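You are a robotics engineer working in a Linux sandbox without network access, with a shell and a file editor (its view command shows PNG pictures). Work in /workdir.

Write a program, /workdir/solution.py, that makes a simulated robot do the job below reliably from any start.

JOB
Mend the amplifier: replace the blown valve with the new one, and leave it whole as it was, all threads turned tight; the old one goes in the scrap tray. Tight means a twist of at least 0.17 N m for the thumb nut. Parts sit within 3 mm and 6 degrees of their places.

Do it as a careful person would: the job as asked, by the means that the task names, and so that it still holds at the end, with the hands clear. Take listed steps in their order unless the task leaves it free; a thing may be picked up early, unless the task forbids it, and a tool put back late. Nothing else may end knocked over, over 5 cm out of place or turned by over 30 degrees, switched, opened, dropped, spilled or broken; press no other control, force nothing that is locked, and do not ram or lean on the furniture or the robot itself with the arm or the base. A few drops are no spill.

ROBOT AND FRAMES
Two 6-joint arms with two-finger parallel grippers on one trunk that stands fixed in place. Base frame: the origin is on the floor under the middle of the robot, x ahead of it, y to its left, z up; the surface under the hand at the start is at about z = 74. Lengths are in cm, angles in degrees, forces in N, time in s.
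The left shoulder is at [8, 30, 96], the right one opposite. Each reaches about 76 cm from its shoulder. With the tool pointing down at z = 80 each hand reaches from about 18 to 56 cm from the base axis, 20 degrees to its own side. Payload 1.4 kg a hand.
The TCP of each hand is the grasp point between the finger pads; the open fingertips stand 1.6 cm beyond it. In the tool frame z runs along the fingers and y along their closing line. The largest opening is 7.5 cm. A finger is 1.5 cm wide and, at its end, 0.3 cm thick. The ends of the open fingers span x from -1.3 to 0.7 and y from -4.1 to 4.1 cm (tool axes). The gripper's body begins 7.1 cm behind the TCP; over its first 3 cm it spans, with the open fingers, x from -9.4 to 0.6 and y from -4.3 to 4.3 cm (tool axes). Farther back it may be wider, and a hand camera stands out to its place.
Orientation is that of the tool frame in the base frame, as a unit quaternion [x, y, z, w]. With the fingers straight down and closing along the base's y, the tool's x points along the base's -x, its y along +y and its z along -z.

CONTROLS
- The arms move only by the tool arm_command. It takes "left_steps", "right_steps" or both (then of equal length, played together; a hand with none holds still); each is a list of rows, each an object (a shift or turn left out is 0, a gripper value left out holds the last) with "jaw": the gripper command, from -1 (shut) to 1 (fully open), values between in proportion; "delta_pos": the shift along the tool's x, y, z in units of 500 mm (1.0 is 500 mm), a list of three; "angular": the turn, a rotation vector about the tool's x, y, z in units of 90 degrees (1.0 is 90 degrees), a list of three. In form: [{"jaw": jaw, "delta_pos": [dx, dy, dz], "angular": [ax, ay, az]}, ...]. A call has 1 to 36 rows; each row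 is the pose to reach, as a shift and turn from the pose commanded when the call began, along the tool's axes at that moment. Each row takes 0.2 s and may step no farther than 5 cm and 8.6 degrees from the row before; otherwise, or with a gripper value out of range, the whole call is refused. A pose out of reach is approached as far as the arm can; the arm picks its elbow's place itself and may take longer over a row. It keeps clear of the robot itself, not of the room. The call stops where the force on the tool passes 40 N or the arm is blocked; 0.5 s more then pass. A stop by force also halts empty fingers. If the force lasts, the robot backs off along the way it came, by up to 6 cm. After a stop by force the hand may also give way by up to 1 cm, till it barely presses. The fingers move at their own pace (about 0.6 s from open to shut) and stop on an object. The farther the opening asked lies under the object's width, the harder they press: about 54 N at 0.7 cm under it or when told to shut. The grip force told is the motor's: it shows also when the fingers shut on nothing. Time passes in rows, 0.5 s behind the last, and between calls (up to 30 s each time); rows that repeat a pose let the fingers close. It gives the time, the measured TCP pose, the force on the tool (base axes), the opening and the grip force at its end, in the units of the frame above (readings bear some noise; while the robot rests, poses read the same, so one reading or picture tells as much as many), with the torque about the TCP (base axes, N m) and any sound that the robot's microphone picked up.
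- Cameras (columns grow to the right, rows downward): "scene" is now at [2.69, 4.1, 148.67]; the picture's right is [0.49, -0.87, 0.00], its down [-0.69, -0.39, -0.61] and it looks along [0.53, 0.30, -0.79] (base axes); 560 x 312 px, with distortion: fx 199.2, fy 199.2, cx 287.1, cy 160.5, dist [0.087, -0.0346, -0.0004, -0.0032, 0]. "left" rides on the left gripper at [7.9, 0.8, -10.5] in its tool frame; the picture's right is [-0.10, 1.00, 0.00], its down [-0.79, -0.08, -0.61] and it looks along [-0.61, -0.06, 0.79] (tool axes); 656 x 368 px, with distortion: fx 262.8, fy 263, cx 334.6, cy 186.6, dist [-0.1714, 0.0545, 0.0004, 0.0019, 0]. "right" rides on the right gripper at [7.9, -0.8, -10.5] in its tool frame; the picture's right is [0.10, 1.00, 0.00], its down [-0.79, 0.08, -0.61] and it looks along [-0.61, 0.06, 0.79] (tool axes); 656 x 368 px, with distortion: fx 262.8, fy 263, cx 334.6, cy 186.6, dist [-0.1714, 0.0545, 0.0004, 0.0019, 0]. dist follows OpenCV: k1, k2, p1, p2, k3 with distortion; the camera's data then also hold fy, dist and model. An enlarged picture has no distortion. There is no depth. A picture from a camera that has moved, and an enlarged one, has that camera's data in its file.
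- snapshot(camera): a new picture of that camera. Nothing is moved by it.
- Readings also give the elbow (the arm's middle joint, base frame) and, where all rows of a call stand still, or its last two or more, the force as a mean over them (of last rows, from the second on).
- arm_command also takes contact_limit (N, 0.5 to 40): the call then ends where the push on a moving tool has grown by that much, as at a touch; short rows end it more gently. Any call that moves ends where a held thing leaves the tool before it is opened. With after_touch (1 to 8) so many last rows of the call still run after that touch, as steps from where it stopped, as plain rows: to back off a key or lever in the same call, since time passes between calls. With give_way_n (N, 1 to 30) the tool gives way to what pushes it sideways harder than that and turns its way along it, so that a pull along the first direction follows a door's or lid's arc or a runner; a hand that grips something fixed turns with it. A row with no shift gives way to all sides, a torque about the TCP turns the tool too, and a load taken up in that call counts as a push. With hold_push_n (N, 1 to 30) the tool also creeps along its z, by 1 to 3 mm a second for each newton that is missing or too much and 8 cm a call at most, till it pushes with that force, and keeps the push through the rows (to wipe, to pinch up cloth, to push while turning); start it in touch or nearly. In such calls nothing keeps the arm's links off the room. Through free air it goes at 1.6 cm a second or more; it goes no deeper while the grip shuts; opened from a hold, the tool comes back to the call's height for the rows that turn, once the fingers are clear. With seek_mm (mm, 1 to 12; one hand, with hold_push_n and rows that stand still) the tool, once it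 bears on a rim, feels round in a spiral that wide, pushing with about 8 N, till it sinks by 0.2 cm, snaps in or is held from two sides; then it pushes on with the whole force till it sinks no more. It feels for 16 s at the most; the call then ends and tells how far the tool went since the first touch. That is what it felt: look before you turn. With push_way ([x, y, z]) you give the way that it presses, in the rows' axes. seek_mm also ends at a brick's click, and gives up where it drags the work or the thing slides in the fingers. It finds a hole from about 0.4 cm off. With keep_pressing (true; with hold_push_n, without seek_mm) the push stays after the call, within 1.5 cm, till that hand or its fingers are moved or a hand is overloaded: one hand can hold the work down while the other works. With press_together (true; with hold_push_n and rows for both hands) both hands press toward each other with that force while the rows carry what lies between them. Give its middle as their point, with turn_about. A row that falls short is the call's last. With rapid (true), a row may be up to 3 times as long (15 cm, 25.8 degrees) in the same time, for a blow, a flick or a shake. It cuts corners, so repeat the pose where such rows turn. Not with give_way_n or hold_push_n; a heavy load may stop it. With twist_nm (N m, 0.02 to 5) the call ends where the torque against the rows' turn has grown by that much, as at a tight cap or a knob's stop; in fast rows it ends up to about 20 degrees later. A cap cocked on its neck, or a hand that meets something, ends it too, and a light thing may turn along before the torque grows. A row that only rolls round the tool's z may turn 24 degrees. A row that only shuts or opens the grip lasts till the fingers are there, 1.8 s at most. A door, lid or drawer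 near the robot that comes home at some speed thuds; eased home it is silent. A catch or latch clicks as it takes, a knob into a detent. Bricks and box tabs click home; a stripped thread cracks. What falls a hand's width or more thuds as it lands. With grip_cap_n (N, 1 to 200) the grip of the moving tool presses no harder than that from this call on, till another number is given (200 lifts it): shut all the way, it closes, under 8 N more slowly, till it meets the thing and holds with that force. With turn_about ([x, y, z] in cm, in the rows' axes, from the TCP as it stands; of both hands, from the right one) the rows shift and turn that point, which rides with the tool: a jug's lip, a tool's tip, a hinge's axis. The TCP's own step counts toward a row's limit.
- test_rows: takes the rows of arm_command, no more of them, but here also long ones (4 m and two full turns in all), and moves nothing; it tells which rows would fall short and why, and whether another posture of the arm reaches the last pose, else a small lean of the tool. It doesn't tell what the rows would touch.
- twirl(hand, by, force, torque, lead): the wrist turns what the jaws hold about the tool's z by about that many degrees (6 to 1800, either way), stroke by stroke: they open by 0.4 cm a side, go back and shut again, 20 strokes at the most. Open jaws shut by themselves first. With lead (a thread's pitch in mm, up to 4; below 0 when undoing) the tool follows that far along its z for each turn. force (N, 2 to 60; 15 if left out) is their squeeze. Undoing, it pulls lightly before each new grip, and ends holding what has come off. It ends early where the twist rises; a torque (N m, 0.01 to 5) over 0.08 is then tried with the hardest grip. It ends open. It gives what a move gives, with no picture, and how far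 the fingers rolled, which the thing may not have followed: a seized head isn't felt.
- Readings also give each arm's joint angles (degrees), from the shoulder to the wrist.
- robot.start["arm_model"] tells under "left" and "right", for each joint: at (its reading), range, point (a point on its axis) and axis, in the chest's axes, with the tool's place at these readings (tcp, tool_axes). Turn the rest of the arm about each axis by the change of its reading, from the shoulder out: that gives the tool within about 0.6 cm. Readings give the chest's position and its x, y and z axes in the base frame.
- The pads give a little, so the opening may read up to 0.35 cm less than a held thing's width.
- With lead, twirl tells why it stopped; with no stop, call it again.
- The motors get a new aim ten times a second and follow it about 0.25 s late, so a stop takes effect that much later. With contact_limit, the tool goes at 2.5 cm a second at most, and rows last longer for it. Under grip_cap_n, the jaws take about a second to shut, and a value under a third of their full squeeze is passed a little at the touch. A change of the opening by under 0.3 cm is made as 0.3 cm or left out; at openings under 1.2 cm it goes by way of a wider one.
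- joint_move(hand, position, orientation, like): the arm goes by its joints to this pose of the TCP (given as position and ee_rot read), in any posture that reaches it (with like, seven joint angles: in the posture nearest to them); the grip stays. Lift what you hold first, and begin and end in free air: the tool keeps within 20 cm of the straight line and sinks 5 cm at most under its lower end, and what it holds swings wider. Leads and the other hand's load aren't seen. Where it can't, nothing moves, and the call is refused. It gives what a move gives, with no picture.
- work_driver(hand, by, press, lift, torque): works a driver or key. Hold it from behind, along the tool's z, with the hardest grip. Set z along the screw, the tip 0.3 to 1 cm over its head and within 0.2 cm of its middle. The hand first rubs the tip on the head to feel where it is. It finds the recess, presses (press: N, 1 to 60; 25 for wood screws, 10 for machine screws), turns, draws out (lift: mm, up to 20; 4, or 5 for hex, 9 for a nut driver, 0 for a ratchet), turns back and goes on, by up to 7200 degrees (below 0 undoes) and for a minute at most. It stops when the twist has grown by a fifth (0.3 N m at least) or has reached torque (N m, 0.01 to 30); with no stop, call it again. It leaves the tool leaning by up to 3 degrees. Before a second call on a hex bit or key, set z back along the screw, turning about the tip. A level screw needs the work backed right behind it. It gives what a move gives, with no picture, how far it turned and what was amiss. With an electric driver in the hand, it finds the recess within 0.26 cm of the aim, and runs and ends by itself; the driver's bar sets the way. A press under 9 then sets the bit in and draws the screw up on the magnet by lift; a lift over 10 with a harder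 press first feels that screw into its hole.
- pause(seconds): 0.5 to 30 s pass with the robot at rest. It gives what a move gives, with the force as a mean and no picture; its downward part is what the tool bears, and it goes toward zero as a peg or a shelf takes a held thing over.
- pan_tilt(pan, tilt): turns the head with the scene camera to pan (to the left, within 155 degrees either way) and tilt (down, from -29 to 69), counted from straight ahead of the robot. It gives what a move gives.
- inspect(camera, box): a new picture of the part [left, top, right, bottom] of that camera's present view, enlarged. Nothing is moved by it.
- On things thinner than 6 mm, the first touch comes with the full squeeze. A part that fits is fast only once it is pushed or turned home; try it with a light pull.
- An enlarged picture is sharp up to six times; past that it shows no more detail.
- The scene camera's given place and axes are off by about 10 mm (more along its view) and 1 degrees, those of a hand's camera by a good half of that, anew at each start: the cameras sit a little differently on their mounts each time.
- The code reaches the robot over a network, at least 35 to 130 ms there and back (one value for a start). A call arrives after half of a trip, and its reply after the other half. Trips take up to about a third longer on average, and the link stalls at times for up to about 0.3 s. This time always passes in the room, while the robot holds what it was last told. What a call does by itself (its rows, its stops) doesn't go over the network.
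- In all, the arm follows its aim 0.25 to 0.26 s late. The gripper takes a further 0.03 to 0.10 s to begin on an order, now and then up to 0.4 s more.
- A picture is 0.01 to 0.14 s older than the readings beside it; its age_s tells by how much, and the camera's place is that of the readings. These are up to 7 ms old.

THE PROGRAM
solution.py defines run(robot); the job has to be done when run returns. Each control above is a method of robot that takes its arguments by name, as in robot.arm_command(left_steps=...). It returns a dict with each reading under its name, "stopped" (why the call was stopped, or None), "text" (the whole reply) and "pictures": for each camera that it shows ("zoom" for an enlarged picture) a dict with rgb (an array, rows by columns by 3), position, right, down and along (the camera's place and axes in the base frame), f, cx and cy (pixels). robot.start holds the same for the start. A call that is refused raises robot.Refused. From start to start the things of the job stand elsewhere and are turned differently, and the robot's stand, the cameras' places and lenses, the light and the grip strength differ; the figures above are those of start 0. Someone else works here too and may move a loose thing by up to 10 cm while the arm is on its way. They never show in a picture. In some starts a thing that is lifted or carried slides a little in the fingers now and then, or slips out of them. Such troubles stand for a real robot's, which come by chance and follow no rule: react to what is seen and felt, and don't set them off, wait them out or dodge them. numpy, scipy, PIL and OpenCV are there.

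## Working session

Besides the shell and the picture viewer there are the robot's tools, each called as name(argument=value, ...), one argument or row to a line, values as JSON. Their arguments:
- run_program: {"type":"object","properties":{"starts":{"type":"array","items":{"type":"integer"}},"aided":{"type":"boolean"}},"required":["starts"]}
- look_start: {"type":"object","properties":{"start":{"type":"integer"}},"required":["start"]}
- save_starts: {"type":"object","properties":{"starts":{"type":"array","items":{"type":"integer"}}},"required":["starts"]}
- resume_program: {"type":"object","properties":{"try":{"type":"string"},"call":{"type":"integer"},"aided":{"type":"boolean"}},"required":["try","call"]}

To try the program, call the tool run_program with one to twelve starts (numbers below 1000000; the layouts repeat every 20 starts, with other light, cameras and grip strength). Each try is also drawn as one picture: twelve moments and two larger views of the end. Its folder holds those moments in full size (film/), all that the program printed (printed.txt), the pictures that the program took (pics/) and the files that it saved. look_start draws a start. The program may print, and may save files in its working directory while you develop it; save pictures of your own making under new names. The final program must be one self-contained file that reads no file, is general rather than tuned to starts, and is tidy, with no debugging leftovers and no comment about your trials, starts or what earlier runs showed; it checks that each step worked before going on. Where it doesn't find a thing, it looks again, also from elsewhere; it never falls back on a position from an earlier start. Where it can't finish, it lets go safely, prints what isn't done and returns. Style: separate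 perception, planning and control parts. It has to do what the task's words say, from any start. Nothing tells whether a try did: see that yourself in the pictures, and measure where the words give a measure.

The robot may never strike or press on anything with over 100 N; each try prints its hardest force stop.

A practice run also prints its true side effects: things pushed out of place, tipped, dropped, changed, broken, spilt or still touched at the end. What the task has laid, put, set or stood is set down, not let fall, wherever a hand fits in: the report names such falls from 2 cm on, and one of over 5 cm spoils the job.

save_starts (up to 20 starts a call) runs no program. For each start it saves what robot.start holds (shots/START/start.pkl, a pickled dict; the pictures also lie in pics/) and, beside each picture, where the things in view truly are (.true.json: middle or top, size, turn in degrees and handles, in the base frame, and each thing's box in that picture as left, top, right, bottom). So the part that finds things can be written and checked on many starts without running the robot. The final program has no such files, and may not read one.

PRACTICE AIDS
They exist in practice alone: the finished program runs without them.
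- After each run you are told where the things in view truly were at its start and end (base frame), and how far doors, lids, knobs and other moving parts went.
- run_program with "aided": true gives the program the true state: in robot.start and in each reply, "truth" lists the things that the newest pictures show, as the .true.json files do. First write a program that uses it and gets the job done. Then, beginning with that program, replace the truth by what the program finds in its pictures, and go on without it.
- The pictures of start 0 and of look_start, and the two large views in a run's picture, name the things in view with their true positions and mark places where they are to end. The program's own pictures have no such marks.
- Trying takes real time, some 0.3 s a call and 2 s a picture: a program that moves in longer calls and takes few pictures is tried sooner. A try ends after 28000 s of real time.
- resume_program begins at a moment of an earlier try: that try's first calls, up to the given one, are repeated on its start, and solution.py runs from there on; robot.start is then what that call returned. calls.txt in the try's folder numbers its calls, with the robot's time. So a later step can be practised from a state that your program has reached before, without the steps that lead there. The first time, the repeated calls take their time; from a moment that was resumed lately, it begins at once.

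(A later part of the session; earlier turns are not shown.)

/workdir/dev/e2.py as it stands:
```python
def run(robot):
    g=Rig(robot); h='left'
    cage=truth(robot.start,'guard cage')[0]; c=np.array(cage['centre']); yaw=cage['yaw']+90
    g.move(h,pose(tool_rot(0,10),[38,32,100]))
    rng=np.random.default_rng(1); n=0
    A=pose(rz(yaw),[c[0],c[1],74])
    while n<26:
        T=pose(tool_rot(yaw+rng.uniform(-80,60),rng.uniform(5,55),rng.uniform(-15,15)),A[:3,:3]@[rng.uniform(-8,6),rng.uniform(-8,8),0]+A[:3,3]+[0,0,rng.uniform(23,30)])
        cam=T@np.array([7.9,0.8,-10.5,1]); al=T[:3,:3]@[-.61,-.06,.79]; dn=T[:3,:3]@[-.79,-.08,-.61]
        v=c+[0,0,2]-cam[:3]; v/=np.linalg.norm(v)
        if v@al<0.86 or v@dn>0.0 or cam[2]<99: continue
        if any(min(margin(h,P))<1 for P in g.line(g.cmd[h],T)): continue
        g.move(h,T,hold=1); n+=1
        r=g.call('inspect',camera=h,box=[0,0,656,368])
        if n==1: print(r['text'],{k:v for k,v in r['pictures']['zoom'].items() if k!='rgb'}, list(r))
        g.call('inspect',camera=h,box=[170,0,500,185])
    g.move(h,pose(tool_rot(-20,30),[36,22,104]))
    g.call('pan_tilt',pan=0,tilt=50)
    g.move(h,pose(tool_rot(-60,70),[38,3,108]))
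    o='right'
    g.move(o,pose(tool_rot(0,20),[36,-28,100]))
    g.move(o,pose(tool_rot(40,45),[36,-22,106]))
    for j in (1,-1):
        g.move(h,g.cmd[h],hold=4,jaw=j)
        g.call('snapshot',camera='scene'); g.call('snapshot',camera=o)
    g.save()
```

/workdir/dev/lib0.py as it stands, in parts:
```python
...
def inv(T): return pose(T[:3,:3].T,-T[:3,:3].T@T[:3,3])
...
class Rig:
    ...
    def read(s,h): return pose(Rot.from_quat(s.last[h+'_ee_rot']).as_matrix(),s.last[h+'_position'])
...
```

View /workdir/pics/a.png

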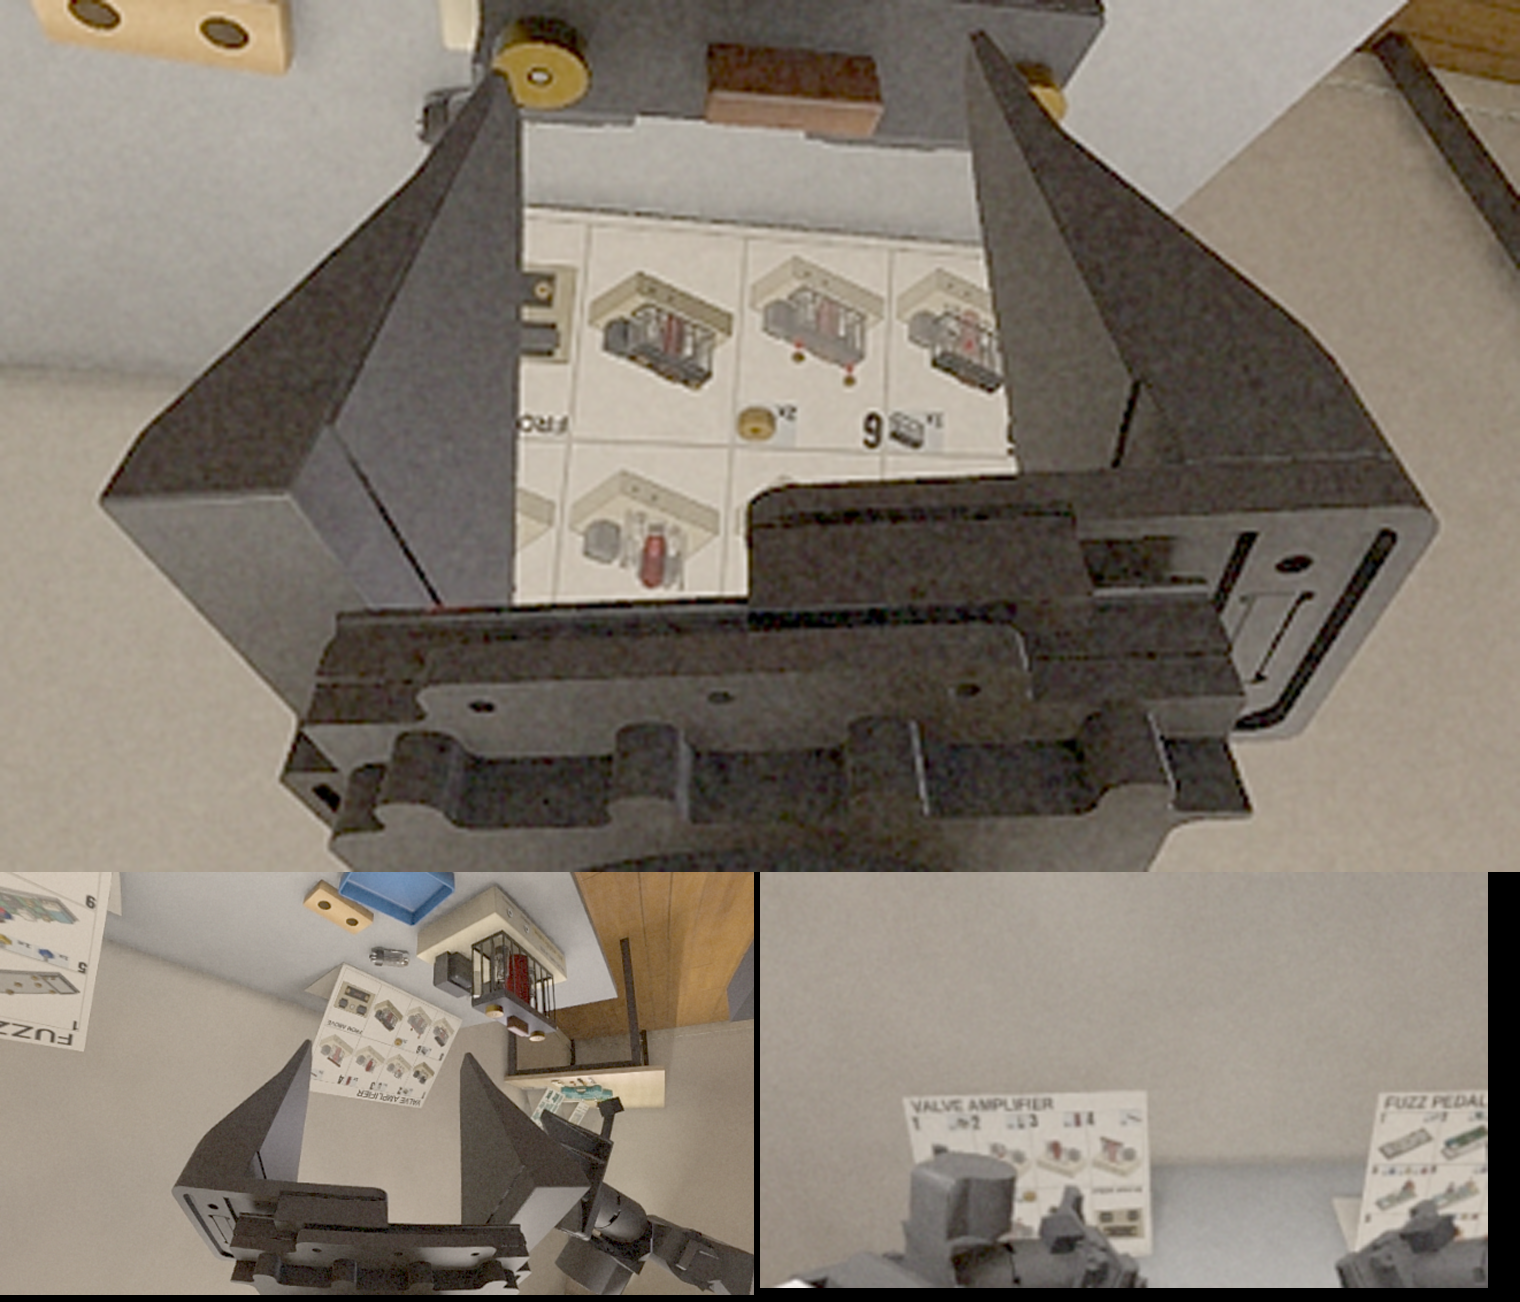

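```bash
cd /workdir/dev; cat > p0_geometry.py <<'E'
import itertools

import cv2
import numpy as np
from scipy import ndimage
from scipy.spatial import ConvexHull
from scipy.spatial.transform import Rotation

# =============================================================================
# Geometry. Lengths are in cm, angles in degrees unless a name says otherwise.
# A pose is a 4 x 4 matrix; a twist is [shift, rotation vector in radians].
# =============================================================================

UP = np.array([0.0, 0.0, 1.0])


def unit(v):
    v = np.asarray(v, float)
    return v / np.maximum(np.linalg.norm(v, axis=-1, keepdims=True), 1e-12)


def wrap(angle, period=360.0):
    return (angle + period / 2) % period - period / 2


def bearing(v):
    return np.degrees(np.arctan2(v[1], v[0]))


def angle_between(a, b):
    return np.degrees(np.arccos(np.clip(unit(a) @ unit(b), -1, 1)))


def shift(x, y=None, z=None):
    pose = np.eye(4)
    pose[:3, 3] = x if y is None else (x, y, z)
    return pose


def turn(rotation_vector):
    pose = np.eye(4)
    pose[:3, :3] = cv2.Rodrigues(np.asarray(rotation_vector, float))[0]
    return pose


def turn_x(angle):
    return turn([np.radians(angle), 0, 0])


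def turn_y(angle):
    return turn([0, np.radians(angle), 0])


def turn_z(angle):
    return turn([0, 0, np.radians(angle)])


def inverse(pose):
    result = np.eye(4)
    result[:3, :3] = pose[:3, :3].T
    result[:3, 3] = -pose[:3, :3].T @ pose[:3, 3]
    return result


def apply(pose, points):
    return np.asarray(points, float) @ pose[:3, :3].T + pose[:3, 3]


def rotation_of(pose):
    return Rotation.from_matrix(pose[:3, :3]).as_rotvec()


def to_twist(pose):
    return np.r_[pose[:3, 3], rotation_of(pose)]


def from_twist(twist):
    return shift(twist[:3]) @ turn(twist[3:])


def frame(origin, z_axis, x_hint):
    """The pose with this origin and z axis whose x axis is nearest to x_hint."""
    z = unit(z_axis)
    y = unit(np.cross(z, x_hint))
    pose = shift(origin)
    pose[:3, :3] = np.column_stack([np.cross(y, z), y, z])
    return pose


def level(pose, height=None):
    """The pose set upright, optionally at a given height."""
    x, y, z = pose[:3, 3]
    return shift(x, y, z if height is None else height) @ turn_z(bearing(pose[:3, 0]))


def gap(a, b):
    """Distance and angle between two poses."""
    twist = to_twist(inverse(a) @ b)
    return np.linalg.norm(twist[:3]), np.degrees(np.linalg.norm(twist[3:]))


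def adjoint(pose):
    """Matrix that carries small twists out of the frame `pose`."""
    rotation = pose[:3, :3]
    result = np.zeros((6, 6))
    result[:3, :3] = result[3:, 3:] = rotation
    result[:3, 3:] = np.cross(pose[:3, 3], rotation.T).T
    return result


def spread(pose, shifts, turns):
    """Base-frame covariance of random shifts along and turns about a frame's axes."""
    sigma = np.r_[np.broadcast_to(shifts, 3), np.radians(np.broadcast_to(turns, 3))]
    root = adjoint(pose) * np.maximum(sigma, 1e-5)
    return root @ root.T
E
cat > p2_fit.py <<'E'


# =============================================================================
# Perception: solids, pictures, and fitting the first to the second
# =============================================================================

COLOURS = {
    "black": (32, 31, 30), "slate": (55, 54, 54), "cream": (190, 175, 135),
    "brass": (165, 115, 30), "brown": (80, 45, 30), "red": (95, 20, 15),
    "steel": (135, 128, 118), "china": (175, 168, 155), "wood": (195, 145, 85),
    "blue": (35, 75, 135), "glass": (85, 80, 72), "table": (130, 128, 125),
}


class Hull:
    """A convex solid. `weight` is the trust in its edges; at 0 it only hides things."""

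    def __init__(self, corners, colour, weight=1.0, bevel=0.0):
        self.colour, self.weight, self.bevel = colour, weight, bevel
        self.corners = np.array(corners, float)
        hull = ConvexHull(self.corners)
        self.planes = np.unique(hull.equations.round(7), axis=0)
        self.edges = []
        for face, neighbours in enumerate(hull.neighbors):
            for other in neighbours[neighbours > face]:
                n1, n2 = hull.equations[face, :3], hull.equations[other, :3]
                if n1 @ n2 < 0.999:
                    ends = np.intersect1d(hull.simplices[face], hull.simplices[other])
                    self.edges.append((*self.corners[ends], n1, n2))

    def outline(self, eye, step):
        """Points and tangents on the edges that face the eye, and which are creases."""
        found = []
        for a, b, n1, n2 in self.edges:
            facing = int(n1 @ (eye - a) > 0) + int(n2 @ (eye - a) > 0)
            length = np.linalg.norm(b - a)
            if facing == 0 or length < 0.5 * step:
                continue
            count = max(1, int(length / step))
            points = a + np.outer((np.arange(count) + 0.5) / count, b - a)
            tangent = (b - a) / length
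            if self.bevel:
                out = n1 + n2 if facing == 2 else np.cross(tangent, eye - a)
                points = points + self.bevel * (unit(out * (out @ (n1 + n2))) - n1 - n2)
            found.append((points, np.tile(tangent, (count, 1)), np.full(count, facing == 2)))
        return found

    def hit(self, eye, rays):
        """Distance along each ray to the solid, or infinity."""
        height = self.planes[:, :3] @ eye + self.planes[:, 3]
        slope = rays @ self.planes[:, :3].T
        distance = -height / np.where(np.abs(slope) < 1e-9, 1e-9, slope)
        enter = np.where(slope < 0, distance, -np.inf).max(1)
        leave = np.where(slope >= 0, distance, np.inf).min(1)
        return np.where((enter < leave) & (enter > 0), enter, np.inf)


class Cylinder:
    """A round solid along z."""

    def __init__(self, x, y, radius, z0, z1, colour, weight=1.0):
        self.centre, self.radius, self.z0, self.z1 = np.array([x, y], float), radius, z0, z1
        self.colour, self.weight = colour, weight
        self.corners = np.array([[x + radius * np.cos(a), y + radius * np.sin(a), z]
                                 for a in np.arange(12) * np.pi / 6 for z in (z0, z1)])

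    def outline(self, eye, step):
        found = []
        away = eye[:2] - self.centre
        count = max(10, int(2 * np.pi * self.radius / step))
        angles = np.arange(count) * 2 * np.pi / count
        out = np.column_stack([np.cos(angles), np.sin(angles)])
        near = out @ away > self.radius
        for z, face_seen in ((self.z0, eye[2] < self.z0), (self.z1, eye[2] > self.z1)):
            keep = near | face_seen
            if self.z1 - self.z0 < 0.02 and not face_seen:
                continue
            points = np.column_stack([self.centre + self.radius * out, np.full(count, z)])
            tangents = np.column_stack([-out[:, 1], out[:, 0], np.zeros(count)])
            crease = near & face_seen & (self.z1 - self.z0 >= 0.02)
            found.append((points[keep], tangents[keep], crease[keep]))
        count = int((self.z1 - self.z0) / step + 0.5)
        if count and np.linalg.norm(away) > self.radius:
            heights = self.z0 + (self.z1 - self.z0) * (np.arange(count) + 0.5) / count
            for side in (-1, 1):
                a = np.arctan2(away[1], away[0]) + side * np.arccos(self.radius / np.linalg.norm(away))
                foot = self.centre + self.radius * np.array([np.cos(a), np.sin(a)])
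                found.append((np.column_stack([np.tile(foot, (count, 1)), heights]),
                              np.tile(UP, (count, 1)), np.zeros(count, bool)))
        return found

    def hit(self, eye, rays):
        away = eye[:2] - self.centre
        a = np.maximum((rays[:, :2] ** 2).sum(1), 1e-12)
        b = rays[:, :2] @ away
        square = b * b - a * (away @ away - self.radius ** 2)
        root = np.sqrt(np.maximum(square, 0))
        rise = np.where(np.abs(rays[:, 2]) < 1e-9, 1e-9, rays[:, 2])
        t0, t1 = (self.z0 - eye[2]) / rise, (self.z1 - eye[2]) / rise
        enter = np.maximum((-b - root) / a, np.minimum(t0, t1))
        leave = np.minimum((-b + root) / a, np.maximum(t0, t1))
        return np.where((square > 0) & (enter < leave) & (enter > 0), enter, np.inf)


def box(xs, ys, zs, colour, weight=1.0, bevel=0.0):
    return Hull(list(itertools.product(xs, ys, zs)), colour, weight, bevel)


def disc(x, y, radius, z, colour, weight=1.0):
    """A round mark or the mouth of a hole in a face at height z."""
    return Cylinder(x, y, radius, z - 0.005, z + 0.005, colour, weight)


def camera_pose(picture):
    """The camera's pose as the robot reports it: x right, y down, z along."""
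    return frame(picture["position"], picture["along"], picture["right"])


class View:
    """A picture without distortion and the pose that its camera is believed to have."""

    def __init__(self, picture, pose=None):
        self.rgb = np.asarray(picture["rgb"], np.float32)
        self.f = float(picture["f"])
        self.centre = np.array([picture["cx"], picture["cy"]], float) - 0.5
        self.size = np.array(self.rgb.shape[1::-1])
        self.reported = camera_pose(picture)
        self.pose = self.reported if pose is None else pose
        self._blurred = {}

    def blurred(self, sigma):
        if sigma not in self._blurred:
            self._blurred[sigma] = cv2.GaussianBlur(self.rgb, (0, 0), sigma)
        return self._blurred[sigma]

    def project(self, points):
        """Pixels and depths of base-frame points."""
        local = apply(inverse(self.pose), points)
        depth = local[..., 2]
        return self.centre + self.f * local[..., :2] / np.maximum(depth, 0.1)[..., None], depth

    def rays(self, pixels):
        """Base-frame directions through pixels, each of depth 1."""
        flat = (np.asarray(pixels, float) - self.centre) / self.f
        return np.concatenate([flat, np.ones_like(flat[..., :1])], -1) @ self.pose[:3, :3].T

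    def on_plane(self, pixels, height):
        """Where the rays through pixels meet a level plane."""
        rays, eye = self.rays(pixels), self.pose[:3, 3]
        return eye + rays * ((height - eye[2]) / np.minimum(rays[..., 2:], -1e-3))

    def contains(self, pixels, margin=0):
        return ((pixels >= margin) & (pixels <= self.size - 1 - margin)).all(-1)

    def colours(self, pixels, sigma=0.7):
        """Colours at a two-dimensional array of pixels."""
        pixels = pixels.astype(np.float32)
        return cv2.remap(self.blurred(sigma), pixels[..., 0], pixels[..., 1], cv2.INTER_LINEAR,
                         borderMode=cv2.BORDER_REPLICATE)

    def cast(self, pixels, bodies):
        """Depth and colour name of what the (pose, solids) pairs show at pixels."""
        rays = self.rays(pixels)
        depth, names = np.full(len(rays), np.inf), np.full(len(rays), "table", dtype=object)
        for pose, solids in bodies:
            eye, local = apply(inverse(pose), self.pose[:3, 3]), rays @ pose[:3, :3]
            for solid in solids:
                distance = solid.hit(eye, local)
                nearer = distance < depth
                depth[nearer], names[nearer] = distance[nearer], solid.colour
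        return depth, names


class Edges:
    """The edges that a body should show in a view, and those found near them."""

    PEAKS = 4

    def __init__(self, view, pose, solids, others, spacing):
        self.view = view
        eye = apply(inverse(pose), view.pose[:3, 3])
        points, tangents, weights = [np.zeros((0, 3))], [np.zeros((0, 3))], [np.zeros(0)]
        owners, creases = [], [np.zeros(0, bool)]
        for solid in solids:
            step = spacing * np.linalg.norm(solid.corners.mean(0) - eye) / view.f
            for p, t, crease in solid.outline(eye, step) if solid.weight else ():
                points.append(p)
                tangents.append(t)
                creases.append(crease)
                weights.append(solid.weight * np.where(crease, 0.4, 1.0))
                owners += [solid] * len(p)
        points, tangents, weights, creases = map(np.concatenate, (points, tangents, weights, creases))
        pixels, depth = view.project(apply(pose, points))
        along = view.project(apply(pose, points + 0.01 * tangents))[0] - pixels
        normals = unit(along[:, ::-1] * [1, -1])
        keep = np.flatnonzero((depth > 2) & view.contains(pixels, 3))
        bodies = [(pose, solids)] + list(others)
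        sides = [view.cast(pixels[keep] + s * 1.3 * normals[keep], bodies) for s in (-1, 1)]
        (depth0, names0), (depth1, names1) = sides
        slack = 0.15 + 5 * depth[keep] / view.f
        seen = view.cast(pixels[keep], bodies)[0] > depth[keep] - 0.04 - 0.15 * slack
        own = np.array([owners[i].colour for i in keep], dtype=object)
        seen &= ((names0 == own) | (depth0 > depth[keep] - slack))
        seen &= ((names1 == own) | (depth1 > depth[keep] - slack))
        seen &= (names0 == own) | (names1 == own)
        flush = np.maximum(depth0, depth1) < depth[keep] + slack
        seen &= (names0 != names1) | creases[keep] | ~flush
        keep = keep[seen]
        before, after = (np.array([COLOURS[n] for n in names[seen]], float).reshape(-1, 3)
                         for names in (names0, names1))
        self.points, self.pixels, self.normals = points[keep], pixels[keep], normals[keep]
        self.owners = [owners[i] for i in keep]
        self.signed = np.abs(np.log(after / before)).max(1, initial=0) > 0.8
        self.contrast = unit(after - before)
        self.weights = weights[keep] * np.where((after == before).all(1) & ~creases[keep], 0.5, 1.0)
        to_camera = inverse(view.pose) @ pose
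        local = apply(to_camera, self.points)
        pull = np.column_stack([self.normals, -(self.normals * local[:, :2]).sum(1) / local[:, 2]])
        pull = view.f * pull / local[:, 2:] @ to_camera[:3, :3]
        self.jacobian = np.hstack([pull, np.cross(self.points, pull)])

    def search(self, reach, step):
        """Find the likeliest colour steps within `reach` pixels across each edge."""
        count = int(np.ceil(reach / step)) + 2
        offsets = np.arange(-count, count + 1) * step
        lines = self.pixels[:, None] + offsets[None, :, None] * self.normals[:, None]
        along = (self.normals[:, ::-1] * [1, -1])[:, None]
        sigma = round(0.6 * step, 1)
        colours = sum(self.view.colours(lines + k * step * along, sigma) for k in (-2, -1, 0, 1, 2)) / 5
        slope = colours[:, 2:] - colours[:, :-2]
        strength = np.where(self.signed[:, None], np.einsum("nkc,nc->nk", slope, self.contrast),
                            np.linalg.norm(slope, axis=2))
        strength = strength * self.view.contains(lines[:, 1:-1], 1)
        left, middle, right = strength[:, :-2], strength[:, 1:-1], strength[:, 2:]
        relative = np.maximum(middle, 0) / (colours[:, 2:-2].mean(2) + 30)
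        quality = np.where((middle > left) & (middle >= right), relative ** 2 / (relative ** 2 + 0.04), 0)
        fine = 0.5 * (left - right) / np.minimum(left - 2 * middle + right, -1e-6)
        best = np.argsort(-quality, axis=1)[:, :self.PEAKS]
        places = offsets[2:-2] + step * np.clip(fine, -0.5, 0.5)
        self.places = np.take_along_axis(places, best, 1)
        self.quality = np.take_along_axis(quality, best, 1)


class Fit:
    """A body's fitted pose, its base-frame covariance, and how well pictures bear it out."""

    def __init__(self, pose, covariance=None, support=0.0, amount=0.0, edges=()):
        self.pose, self.covariance, self.edges = pose, covariance, edges
        self.support, self.amount = support, amount


class EdgeMatch:
    """The linearised problem of laying predicted edges on found ones."""

    FLOOR = 0.12
    SHARED = 0.15

    def __init__(self, edges, scales, prior, offset):
        self.jacobian = np.vstack([e.jacobian / s for e, s in zip(edges, scales)])
        self.places = np.vstack([e.places / s for e, s in zip(edges, scales)])
        self.quality = np.vstack([e.quality for e in edges])
        self.weights = np.concatenate([e.weights for e in edges])
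        self.prior, self.stiffness, self.offset = prior, np.linalg.inv(prior), offset

    def match(self, twist, sigma):
        miss = self.places - (self.jacobian @ twist)[:, None]
        return self.quality * np.exp(-0.5 * (miss / sigma) ** 2)

    def score(self, twist, sigma):
        total = twist + self.offset
        seen = self.weights @ np.log(self.FLOOR + self.match(twist, sigma).max(1))
        return self.SHARED * seen - 0.5 * total @ self.stiffness @ total

    def refine(self, twist, sigmas):
        for sigma in sigmas:
            match = self.match(twist, sigma) ** 1.5
            share = match / (self.FLOOR + match.sum(1, keepdims=True))
            weighted = self.jacobian.T * (self.SHARED * self.weights / min(sigma, 0.6) ** 2)
            self.information = (weighted * share.sum(1)) @ self.jacobian
            twist = np.linalg.solve(self.information + self.stiffness,
                                    weighted @ (share * self.places).sum(1) - self.stiffness @ self.offset)
        return twist

    def guesses(self, count, keep):
        """The best-scoring, mutually different draws from the prior."""
        random = np.random.default_rng(0)
        draws = random.standard_normal((count, 6)) @ np.linalg.cholesky(self.prior).T - self.offset
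        draws[0] = 0
        grid = np.arange(-40, 41)
        near = self.quality[:, :, None] * np.exp(-0.5 * ((self.places[:, :, None] - grid) / 2.0) ** 2)
        table = (np.log(self.FLOOR + near.max(1)) * self.weights[:, None]).astype(np.float32)
        moves = (draws @ self.jacobian.T).astype(np.float32)
        scores = table[np.arange(len(table)), np.clip(np.rint(moves), -40, 40).astype(int) + 40].sum(1)
        chosen = []
        for i in np.argsort(-scores)[:30 * keep]:
            if len(chosen) < keep and all((moves[i] - moves[j]).std() > 1.5 for j in chosen):
                chosen.append(i)
        return draws[chosen]


def fit_body(views, pose, solids, covariance, others=(), spacing=6):
    """Move a body from `pose`, within a base-frame covariance, onto its edges in the views."""
    prior = adjoint(inverse(pose)) @ covariance @ adjoint(inverse(pose)).T + 1e-10 * np.eye(6)
    start, limit = pose, np.inf
    for stage in range(7):
        edges = [Edges(view, pose, solids, others, spacing * (1 if stage else 1.4)) for view in views]
        edges = [e for e in edges if len(e.points) >= 6]
        if not edges:
            return Fit(start)
        reaches = [3 * np.sqrt(np.percentile(((e.jacobian @ prior) * e.jacobian).sum(1), 80)) + 3
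                   for e in edges]
        reaches = [max(4.0, min(r, limit * r / max(reaches))) for r in reaches]
        scales = [max(1.0, r / 24) for r in reaches]
        for e, reach, scale in zip(edges, reaches, scales):
            e.search(reach, scale)
        problem = EdgeMatch(edges, scales, prior, to_twist(inverse(start) @ pose))
        if stage == 0:
            trials = [problem.refine(guess, (3, 2.5, 2, 2, 1.5, 1.2, 1)) for guess in problem.guesses(3000, 12)]
        elif max(reaches) > 4:
            trials = [problem.refine(np.zeros(6), sigmas)
                      for sigmas in ((4, 3, 2.5, 2, 1.5, 1.2, 1, 1), (2, 1.5, 1.2, 1, 1), (1, 1, 1))]
        else:
            trials = [problem.refine(np.zeros(6), (1.2, 1, 0.8, 0.8, 0.8))]
        twist = max(trials, key=lambda t: problem.score(t, 1.0))
        pose, limit = pose @ from_twist(twist), max(reaches) / 2.5
        if max(reaches) <= 4 and stage > 0 and np.abs(problem.jacobian @ twist).mean() < 0.3:
            break
    found = problem.match(twist, 1.2).max(1) > 0.15
    amount = problem.weights @ found
    posterior = np.linalg.inv(problem.information + problem.stiffness)
    return Fit(pose, adjoint(pose) @ posterior @ adjoint(pose).T, amount / problem.weights.sum(), amount, edges)
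E
cat > dbg.py <<'E'
import pickle,glob,os,sys,time
np.set_printoptions(precision=2,suppress=True,linewidth=170)
def overlay(view,bodies,others=(),scale=2,gamma=0.6,spacing=4,crop=None,text=None,flip=False):
    im=(255*(np.clip(view.rgb,0,255)/255)**gamma).astype(np.uint8)[...,::-1]
    im=np.ascontiguousarray(cv2.resize(im,None,fx=scale,fy=scale,interpolation=cv2.INTER_CUBIC))
    for k,(p,s) in enumerate(bodies):
        e=Edges(view,p,s,list(others)+[b for j,b in enumerate(bodies) if j!=k],spacing)
        for q,sg in zip(e.pixels,e.signed):
            cv2.circle(im,tuple(np.rint(((q+.5)*scale-.5)*16).astype(int).tolist()),10,(0,255,0) if sg else (255,255,0),-1,cv2.LINE_AA,4)
    if crop is not None: im=np.ascontiguousarray(im[int(crop[1]*scale):int(crop[3]*scale),int(crop[0]*scale):int(crop[2]*scale)])
    if flip: im=np.ascontiguousarray(im[::-1,::-1])
    if text: cv2.putText(im,text,(4,16),0,0.55,(0,255,255),1)
    return im
def sheet(ims,cols=2,out='/workdir/pics/a.png'):
    h=max(i.shape[0] for i in ims); w=max(i.shape[1] for i in ims); o=[]
    for i in ims:
        c=np.zeros((h,w,3),np.uint8); c[:i.shape[0],:i.shape[1]]=i; o.append(c)
    while len(o)%cols: o.append(o[0]*0)
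    cv2.imwrite(out,np.vstack([np.hstack(o[i:i+cols]) for i in range(0,len(o),cols)]))
def tw(T):
    t=to_twist(T); return np.r_[t[:3],np.degrees(t[3:])]
def true(r,name): return [t for t in r.get('truth',[]) if t['name']==name and 'centre' in t]
def true_amp(r):
    c=true(r,'guard cage')[0]; a=true(r,'valve amplifier')[0]
    return shift(c['centre'][0],c['centre'][1],74)@turn_z(c['yaw'])
E
cat > m1.py <<'E'
D=dict(cx=12,cy0=-3.5,cy1=11.5,cz0=0.4,cz1=5.4,cb=0.3,
 px=8.5,py=2.8,pz0=15.4,pz1=16.0,hx=2.2,hy=0.6,hz=18.0,hb=0.15,nr=1.22,nz=17.3,sx=6.8,
 t1x0=-10.5,t1x1=-3.8,t1y0=6.0,t1y1=9.0,t1z=12.,t2x0=4.5,t2x1=10.3,t2y0=6.,t2y1=9.,t2z=11.5,kx=0.3,ky=7.5,kr=1.4,kz=12.0)
def model(D):
    g=type('o',(),D)
    return [box((-g.cx,g.cx),(g.cy0,g.cy1),(g.cz0,g.cz1),'cream',1,g.cb),
      box((-g.px,g.px),(-g.py,g.py),(g.pz0,g.pz1),'slate'),
      box((-g.hx,g.hx),(-g.hy,g.hy),(g.pz1-.3,g.hz),'brown',1,g.hb),
      Cylinder(g.sx,0,g.nr,g.pz1,g.nz,'brass'),Cylinder(-g.sx,0,g.nr,g.pz1,g.nz,'brass'),
      box((g.t1x0,g.t1x1),(g.t1y0,g.t1y1),(g.cz1,g.t1z),'slate',0.01),
      box((g.t2x0,g.t2x1),(g.t2y0,g.t2y1),(g.cz1,g.t2z),'slate',0.01),
      Cylinder(g.kx,g.ky,g.kr,g.cz1,g.kz,'steel',0.01),
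      box((-g.px,g.px),(-g.py,g.py),(g.cz1,g.pz0),'glass',0)]
E
cat > t1.py <<'E'
for f in ('p0_geometry','p2_fit','dbg','m1'): exec(open(f+'.py').read())
log=pickle.load(open('../runs/005_start0/log.pkl','rb'))
A=true_amp(log[0][2]); pics=[r['pictures']['zoom'] for n,k,r,c in log if n=='inspect']
ims=[];res=[]
for i in range(0,len(pics),2):
    vs=[View(pics[i]),View(pics[i+1])]; t=time.time()
    F=fit_body(vs,A,model(D),spread(vs[0].pose,0.7,2.5))
    print(i//2,round(F.support,2),round(F.amount),tw(inverse(vs[0].pose)@A@inverse(F.pose)@vs[0].pose),round(time.time()-t,2))
    res.append(F.pose)
    if i//2 in (1,2,4,5): ims.append(overlay(vs[1],[(F.pose,model(D))],scale=1.3))
sheet(ims); pickle.dump(res,open('poses5.pkl','wb'))
E
python3 t1.py
```

```text
0 0.68 178 [-0.17  0.19  1.5  -0.28  0.91  4.99] 0.26
1 0.78 319 [ 1.12  1.14 -0.61  4.77 -1.68  1.37] 0.33
2 0.86 299 [ 0.4   0.91 -0.82  3.39 -1.12  2.05] 0.23
3 0.68 307 [ 0.44  0.47  0.92  2.55 -1.8   1.5 ] 0.16
4 0.54 195 [ 0.16  0.19 -0.02 -0.75  1.51  4.19] 0.12
5 0.6 203 [-0.46  0.08  0.94 -1.41  0.51  5.37] 0.11
6 0.68 316 [0.22 0.02 0.51 0.78 1.21 4.05] 0.15
7 0.56 234 [0.1  1.71 0.71 6.32 1.36 4.93] 0.15
8 0.57 297 [-0.24  0.39  0.61  4.6   1.68  1.81] 0.14
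9 0.84 393 [ 0.64  0.64 -0.82  3.81 -1.06  0.82] 0.14
10 0.78 369 [ 0.44  0.94 -0.78  3.8   0.15  2.21] 0.13
11 0.55 237 [-0.84 -0.3   1.39 -0.69 -0.56  5.69] 0.15
12 0.79 323 [ 0.69  0.82 -0.47  3.97 -0.74  1.49] 0.12
13 0.69 210 [ 0.18 -0.88 -0.54 -0.98  2.11  4.61] 0.13
14 0.81 366 [ 0.33  0.8  -0.77  4.05 -0.32  2.24] 0.13
15 0.76 355 [ 0.83 -0.52 -0.35  1.48 -1.91  1.69] 0.17
16 0.62 258 [-0.8   0.29  1.05  0.77  2.42  5.1 ] 0.19
17 0.62 219 [ 1.16  0.63  1.03  3.19 -1.57  3.28] 0.13
18 0.81 372 [ 0.06  0.68 -0.78  3.35 -0.71  2.65] 0.16
19 0.8 320 [ 0.49  0.74 -0.71  4.09 -0.93  0.52] 0.12
20 0.6 228 [-0.34 -0.38  1.52 -1.45 -0.15  4.54] 0.18
21 0.75 251 [ 1.33 -0.67 -0.78 -3.53 -1.67  3.3 ] 0.14
22 0.62 284 [ 0.81  0.26  0.49  3.36 -0.45  2.9 ] 0.16
23 0.67 299 [ 0.85 -1.28  0.81  0.88 -1.36 -1.  ] 0.12
24 0.79 393 [ 0.27  1.15 -0.47  3.93  0.81  3.43] 0.14
25 0.58 216 [ 0.56  2.29  0.93  5.39 -1.17  6.15] 0.15
```

View /workdir/pics/a.png

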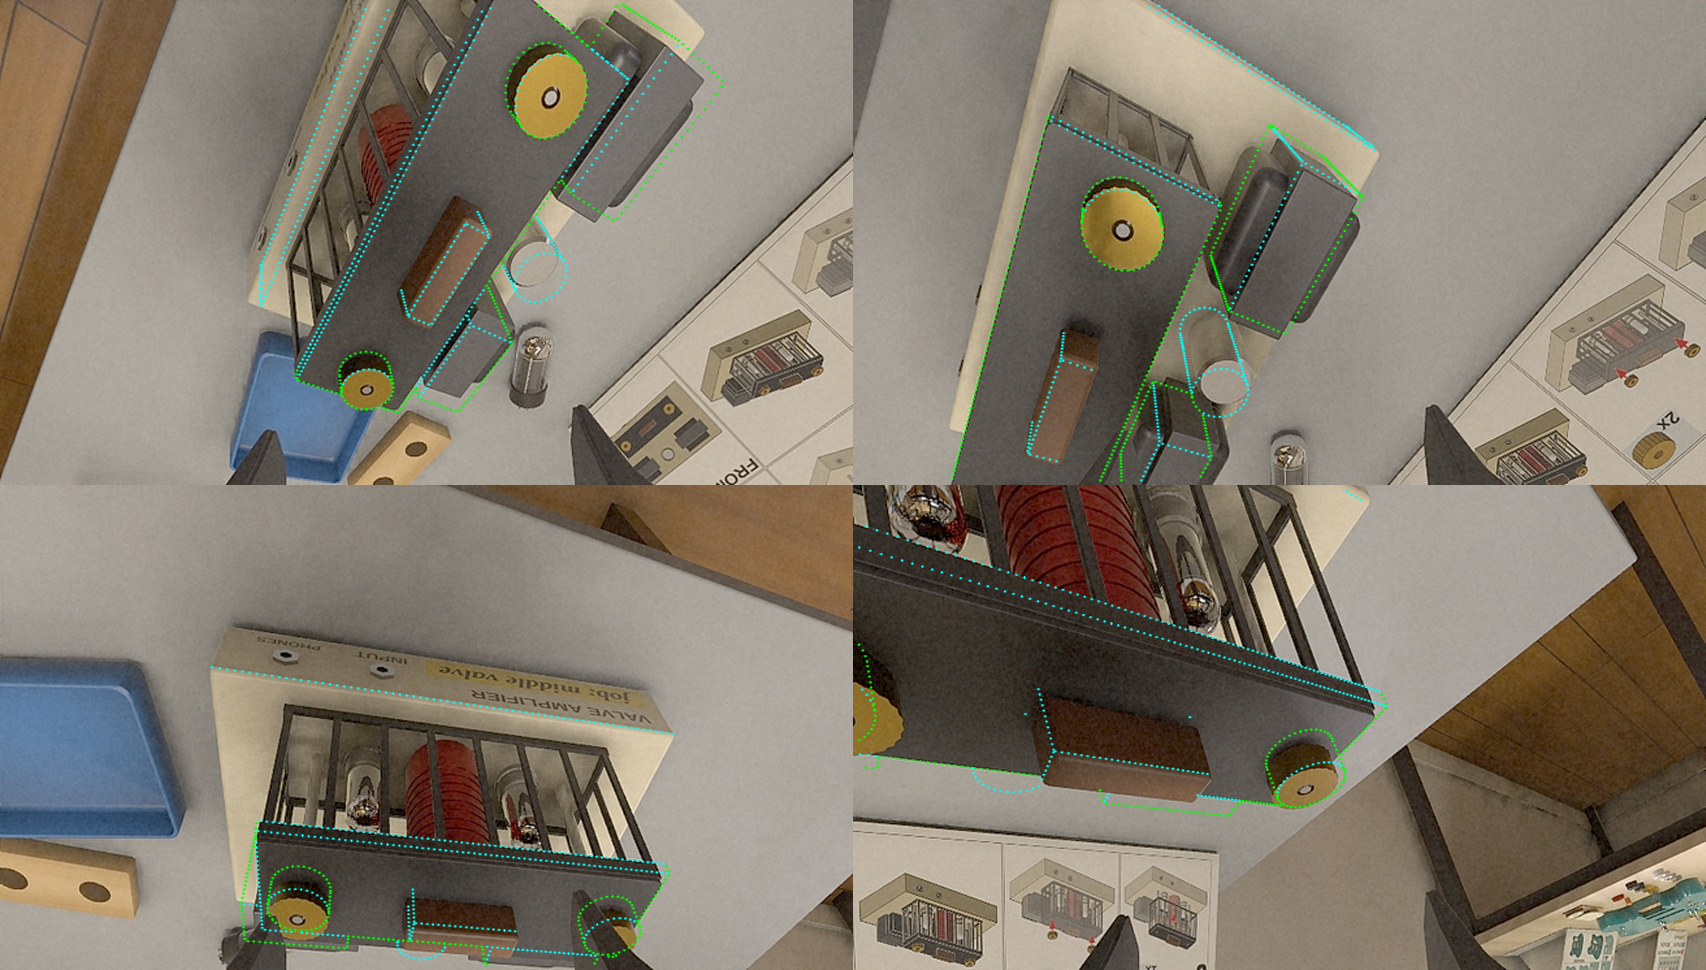

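```bash
cd /workdir/dev; python3 - <<'E'
s=open('p2_fit.py').read()
s=s.replace('''        self.planes = np.unique(hull.equations.round(7), axis=0)
        self.edges = []
''','''        planes, self.edges = list(hull.equations), []
''')
s=s.replace('''                    self.edges.append((*self.corners[ends], n1, n2))
''','''                    self.edges.append((*self.corners[ends], n1, n2))
                    core = self.corners[ends[0]] - bevel * (n1 + n2)
                    for normal in unit([n1 + n2, 5 * n1 + 2 * n2, 2 * n1 + 5 * n2]) if bevel else ():
                        planes.append(np.r_[normal, -normal @ core - bevel])
        self.planes = np.unique(np.round(planes, 7), axis=0)
''')
s=s.replace('''            count = max(1, int(length / step))
            points = a + np.outer((np.arange(count) + 0.5) / count, b - a)
            tangent = (b - a) / length
''','''            count = max(1, int(length / step))
            tangent = (b - a) / length
            places = self.bevel + (length - 2 * self.bevel) * (np.arange(count) + 0.5) / count
            points = a + np.outer(places, tangent)
''')
open('p2_fit.py','w').write(s)
E
cat > bundle.py <<'E'
from scipy.spatial import cKDTree
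def dim_jac(e,pose,solids,pert,spacing):
    """d(normal pixel)/d(dim) for every perturbed model"""
    view=e.view; eye=apply(inverse(pose),view.pose[:3,3]); J=np.zeros((len(e.points),len(pert)))
    idx={id(s):i for i,s in enumerate(solids)}; own=np.array([idx[id(o)] for o in e.owners])
    for k,(ps,changed) in enumerate(pert):
        for i in changed:
            m=own==i
            if not m.any(): continue
            step=spacing*np.linalg.norm(solids[i].corners.mean(0)-eye)/view.f
            P=np.vstack([o[0] for o in ps[i].outline(eye,step)])
            d,j=cKDTree(P).query(e.points[m]); dp=(P[j]-e.points[m])/1e-5; dp[d>1e-4]=0
            J[m,k]=(e.jacobian[m,:3]*dp).sum(1)
    return J
def bundle(looks,model,D,free,sched,spacing=6,prior=None,verbose=True):
    """looks: list of dict(views,pose,others[,cov][,key]); returns D"""
    D=dict(D); D0=dict(D); n=len(free)
    for reach,sig in sched:
        H=np.zeros((n,n)); b=np.zeros(n); store=[]; tot=0;cnt=0; cache={}
        for L in looks:
            key=L.get('key')
            if key not in cache:
                mk=(lambda d: model(d)) if key is None else (lambda d: model(d,key))
                solids=mk(D); pert=[]
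                for f in free:
                    ps=mk({**D,f:D[f]+1e-5}); pert.append((ps,[i for i,(a,c) in enumerate(zip(solids,ps)) if a.weight and (np.abs(a.corners-c.corners).max()>0 or getattr(a,'bevel',0)!=getattr(c,'bevel',0))]))
                cache[key]=solids,pert
            solids,pert=cache[key]
            Js=[];rs=[];ws=[]
            for v in L['views']:
                e=Edges(v,L['pose'],solids,L.get('others',()),spacing)
                if len(e.points)<3: continue
                e.search(reach,max(1,reach/24))
                m=(e.quality*np.exp(-.5*(e.places/sig)**2))**1.5; sh=m/(0.12+m.sum(1,keepdims=True)); w=sh.sum(1)
                Js.append(np.hstack([e.jacobian,dim_jac(e,L['pose'],solids,pert,spacing)])); rs.append((sh*e.places).sum(1)/np.maximum(w,1e-9)); ws.append(w*np.maximum(e.weights,0.2*(e.weights>0)) )
            if not Js: store.append(None); continue
            J=np.vstack(Js);r=np.concatenate(rs);w=np.concatenate(ws); N=(J.T*w)@J; g=(J.T*w)@r
            tot+=w@r**2;cnt+=w.sum()
            App=N[:6,:6]+np.diag([3,3,3,1000,1000,1000]); gp=g[:6].copy()
            if 'cov' in L:
                Ai=adjoint(inverse(L['pose0'])); K=np.linalg.inv(Ai@L['cov']@Ai.T+1e-10*np.eye(6)); App=App+K; gp-=K@to_twist(inverse(L['pose0'])@L['pose'])
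            Ai=np.linalg.inv(App); H+=N[6:,6:]-N[6:,:6]@Ai@N[:6,6:]; b+=g[6:]-N[6:,:6]@Ai@gp; store.append((Ai,N[:6,6:],gp))
        d=np.linalg.solve(H+np.eye(n)*20,b) if n else np.zeros(0)
        for k,f in enumerate(free): D[f]+=d[k]
        for L,s in zip(looks,store):
            if s: L['pose']=L['pose']@from_twist(s[0]@(s[2]-s[1]@d))
        if verbose: print('reach',reach,'sig',sig,'rms',round(np.sqrt(tot/cnt),3),'n',int(cnt))
    sd=np.sqrt(np.diag(np.linalg.inv(H+np.eye(n)*1e-3))) if n else []
    print(' '.join(f'{f}={D[f]:.3f}({s:.3f})' for f,s in zip(free,sd)))
    return D
E
cat > t2.py <<'E'
for f in ('p0_geometry','p2_fit','dbg','m1','bundle'): exec(open(f+'.py').read())
log=pickle.load(open('../runs/003_start3/log.pkl','rb')) if 0 else None
import json
def loadpic(path):
    p=json.load(open(path+'.json')); p['rgb']=cv2.imread(path+'.png')[...,::-1]; return p
v=View(loadpic('../runs/003_start3/pics/006_zoom')); A=shift(37.7,10.6,74)@turn_z(-74)
D.update(cy0=-3.7,cy1=11.6)
F=fit_body([v],A,model(D),spread(v.pose,0.7,1)); print(F.support,tw(inverse(A)@F.pose))
ims=[overlay(v,[(F.pose,model(D))],scale=3.4,crop=(90,40,450,300))]
sheet(ims,1)
E
python3 t2.py
```

```text
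0.7051509662560128 [-1.29  0.35  0.41 -1.88  0.06  0.05]
```

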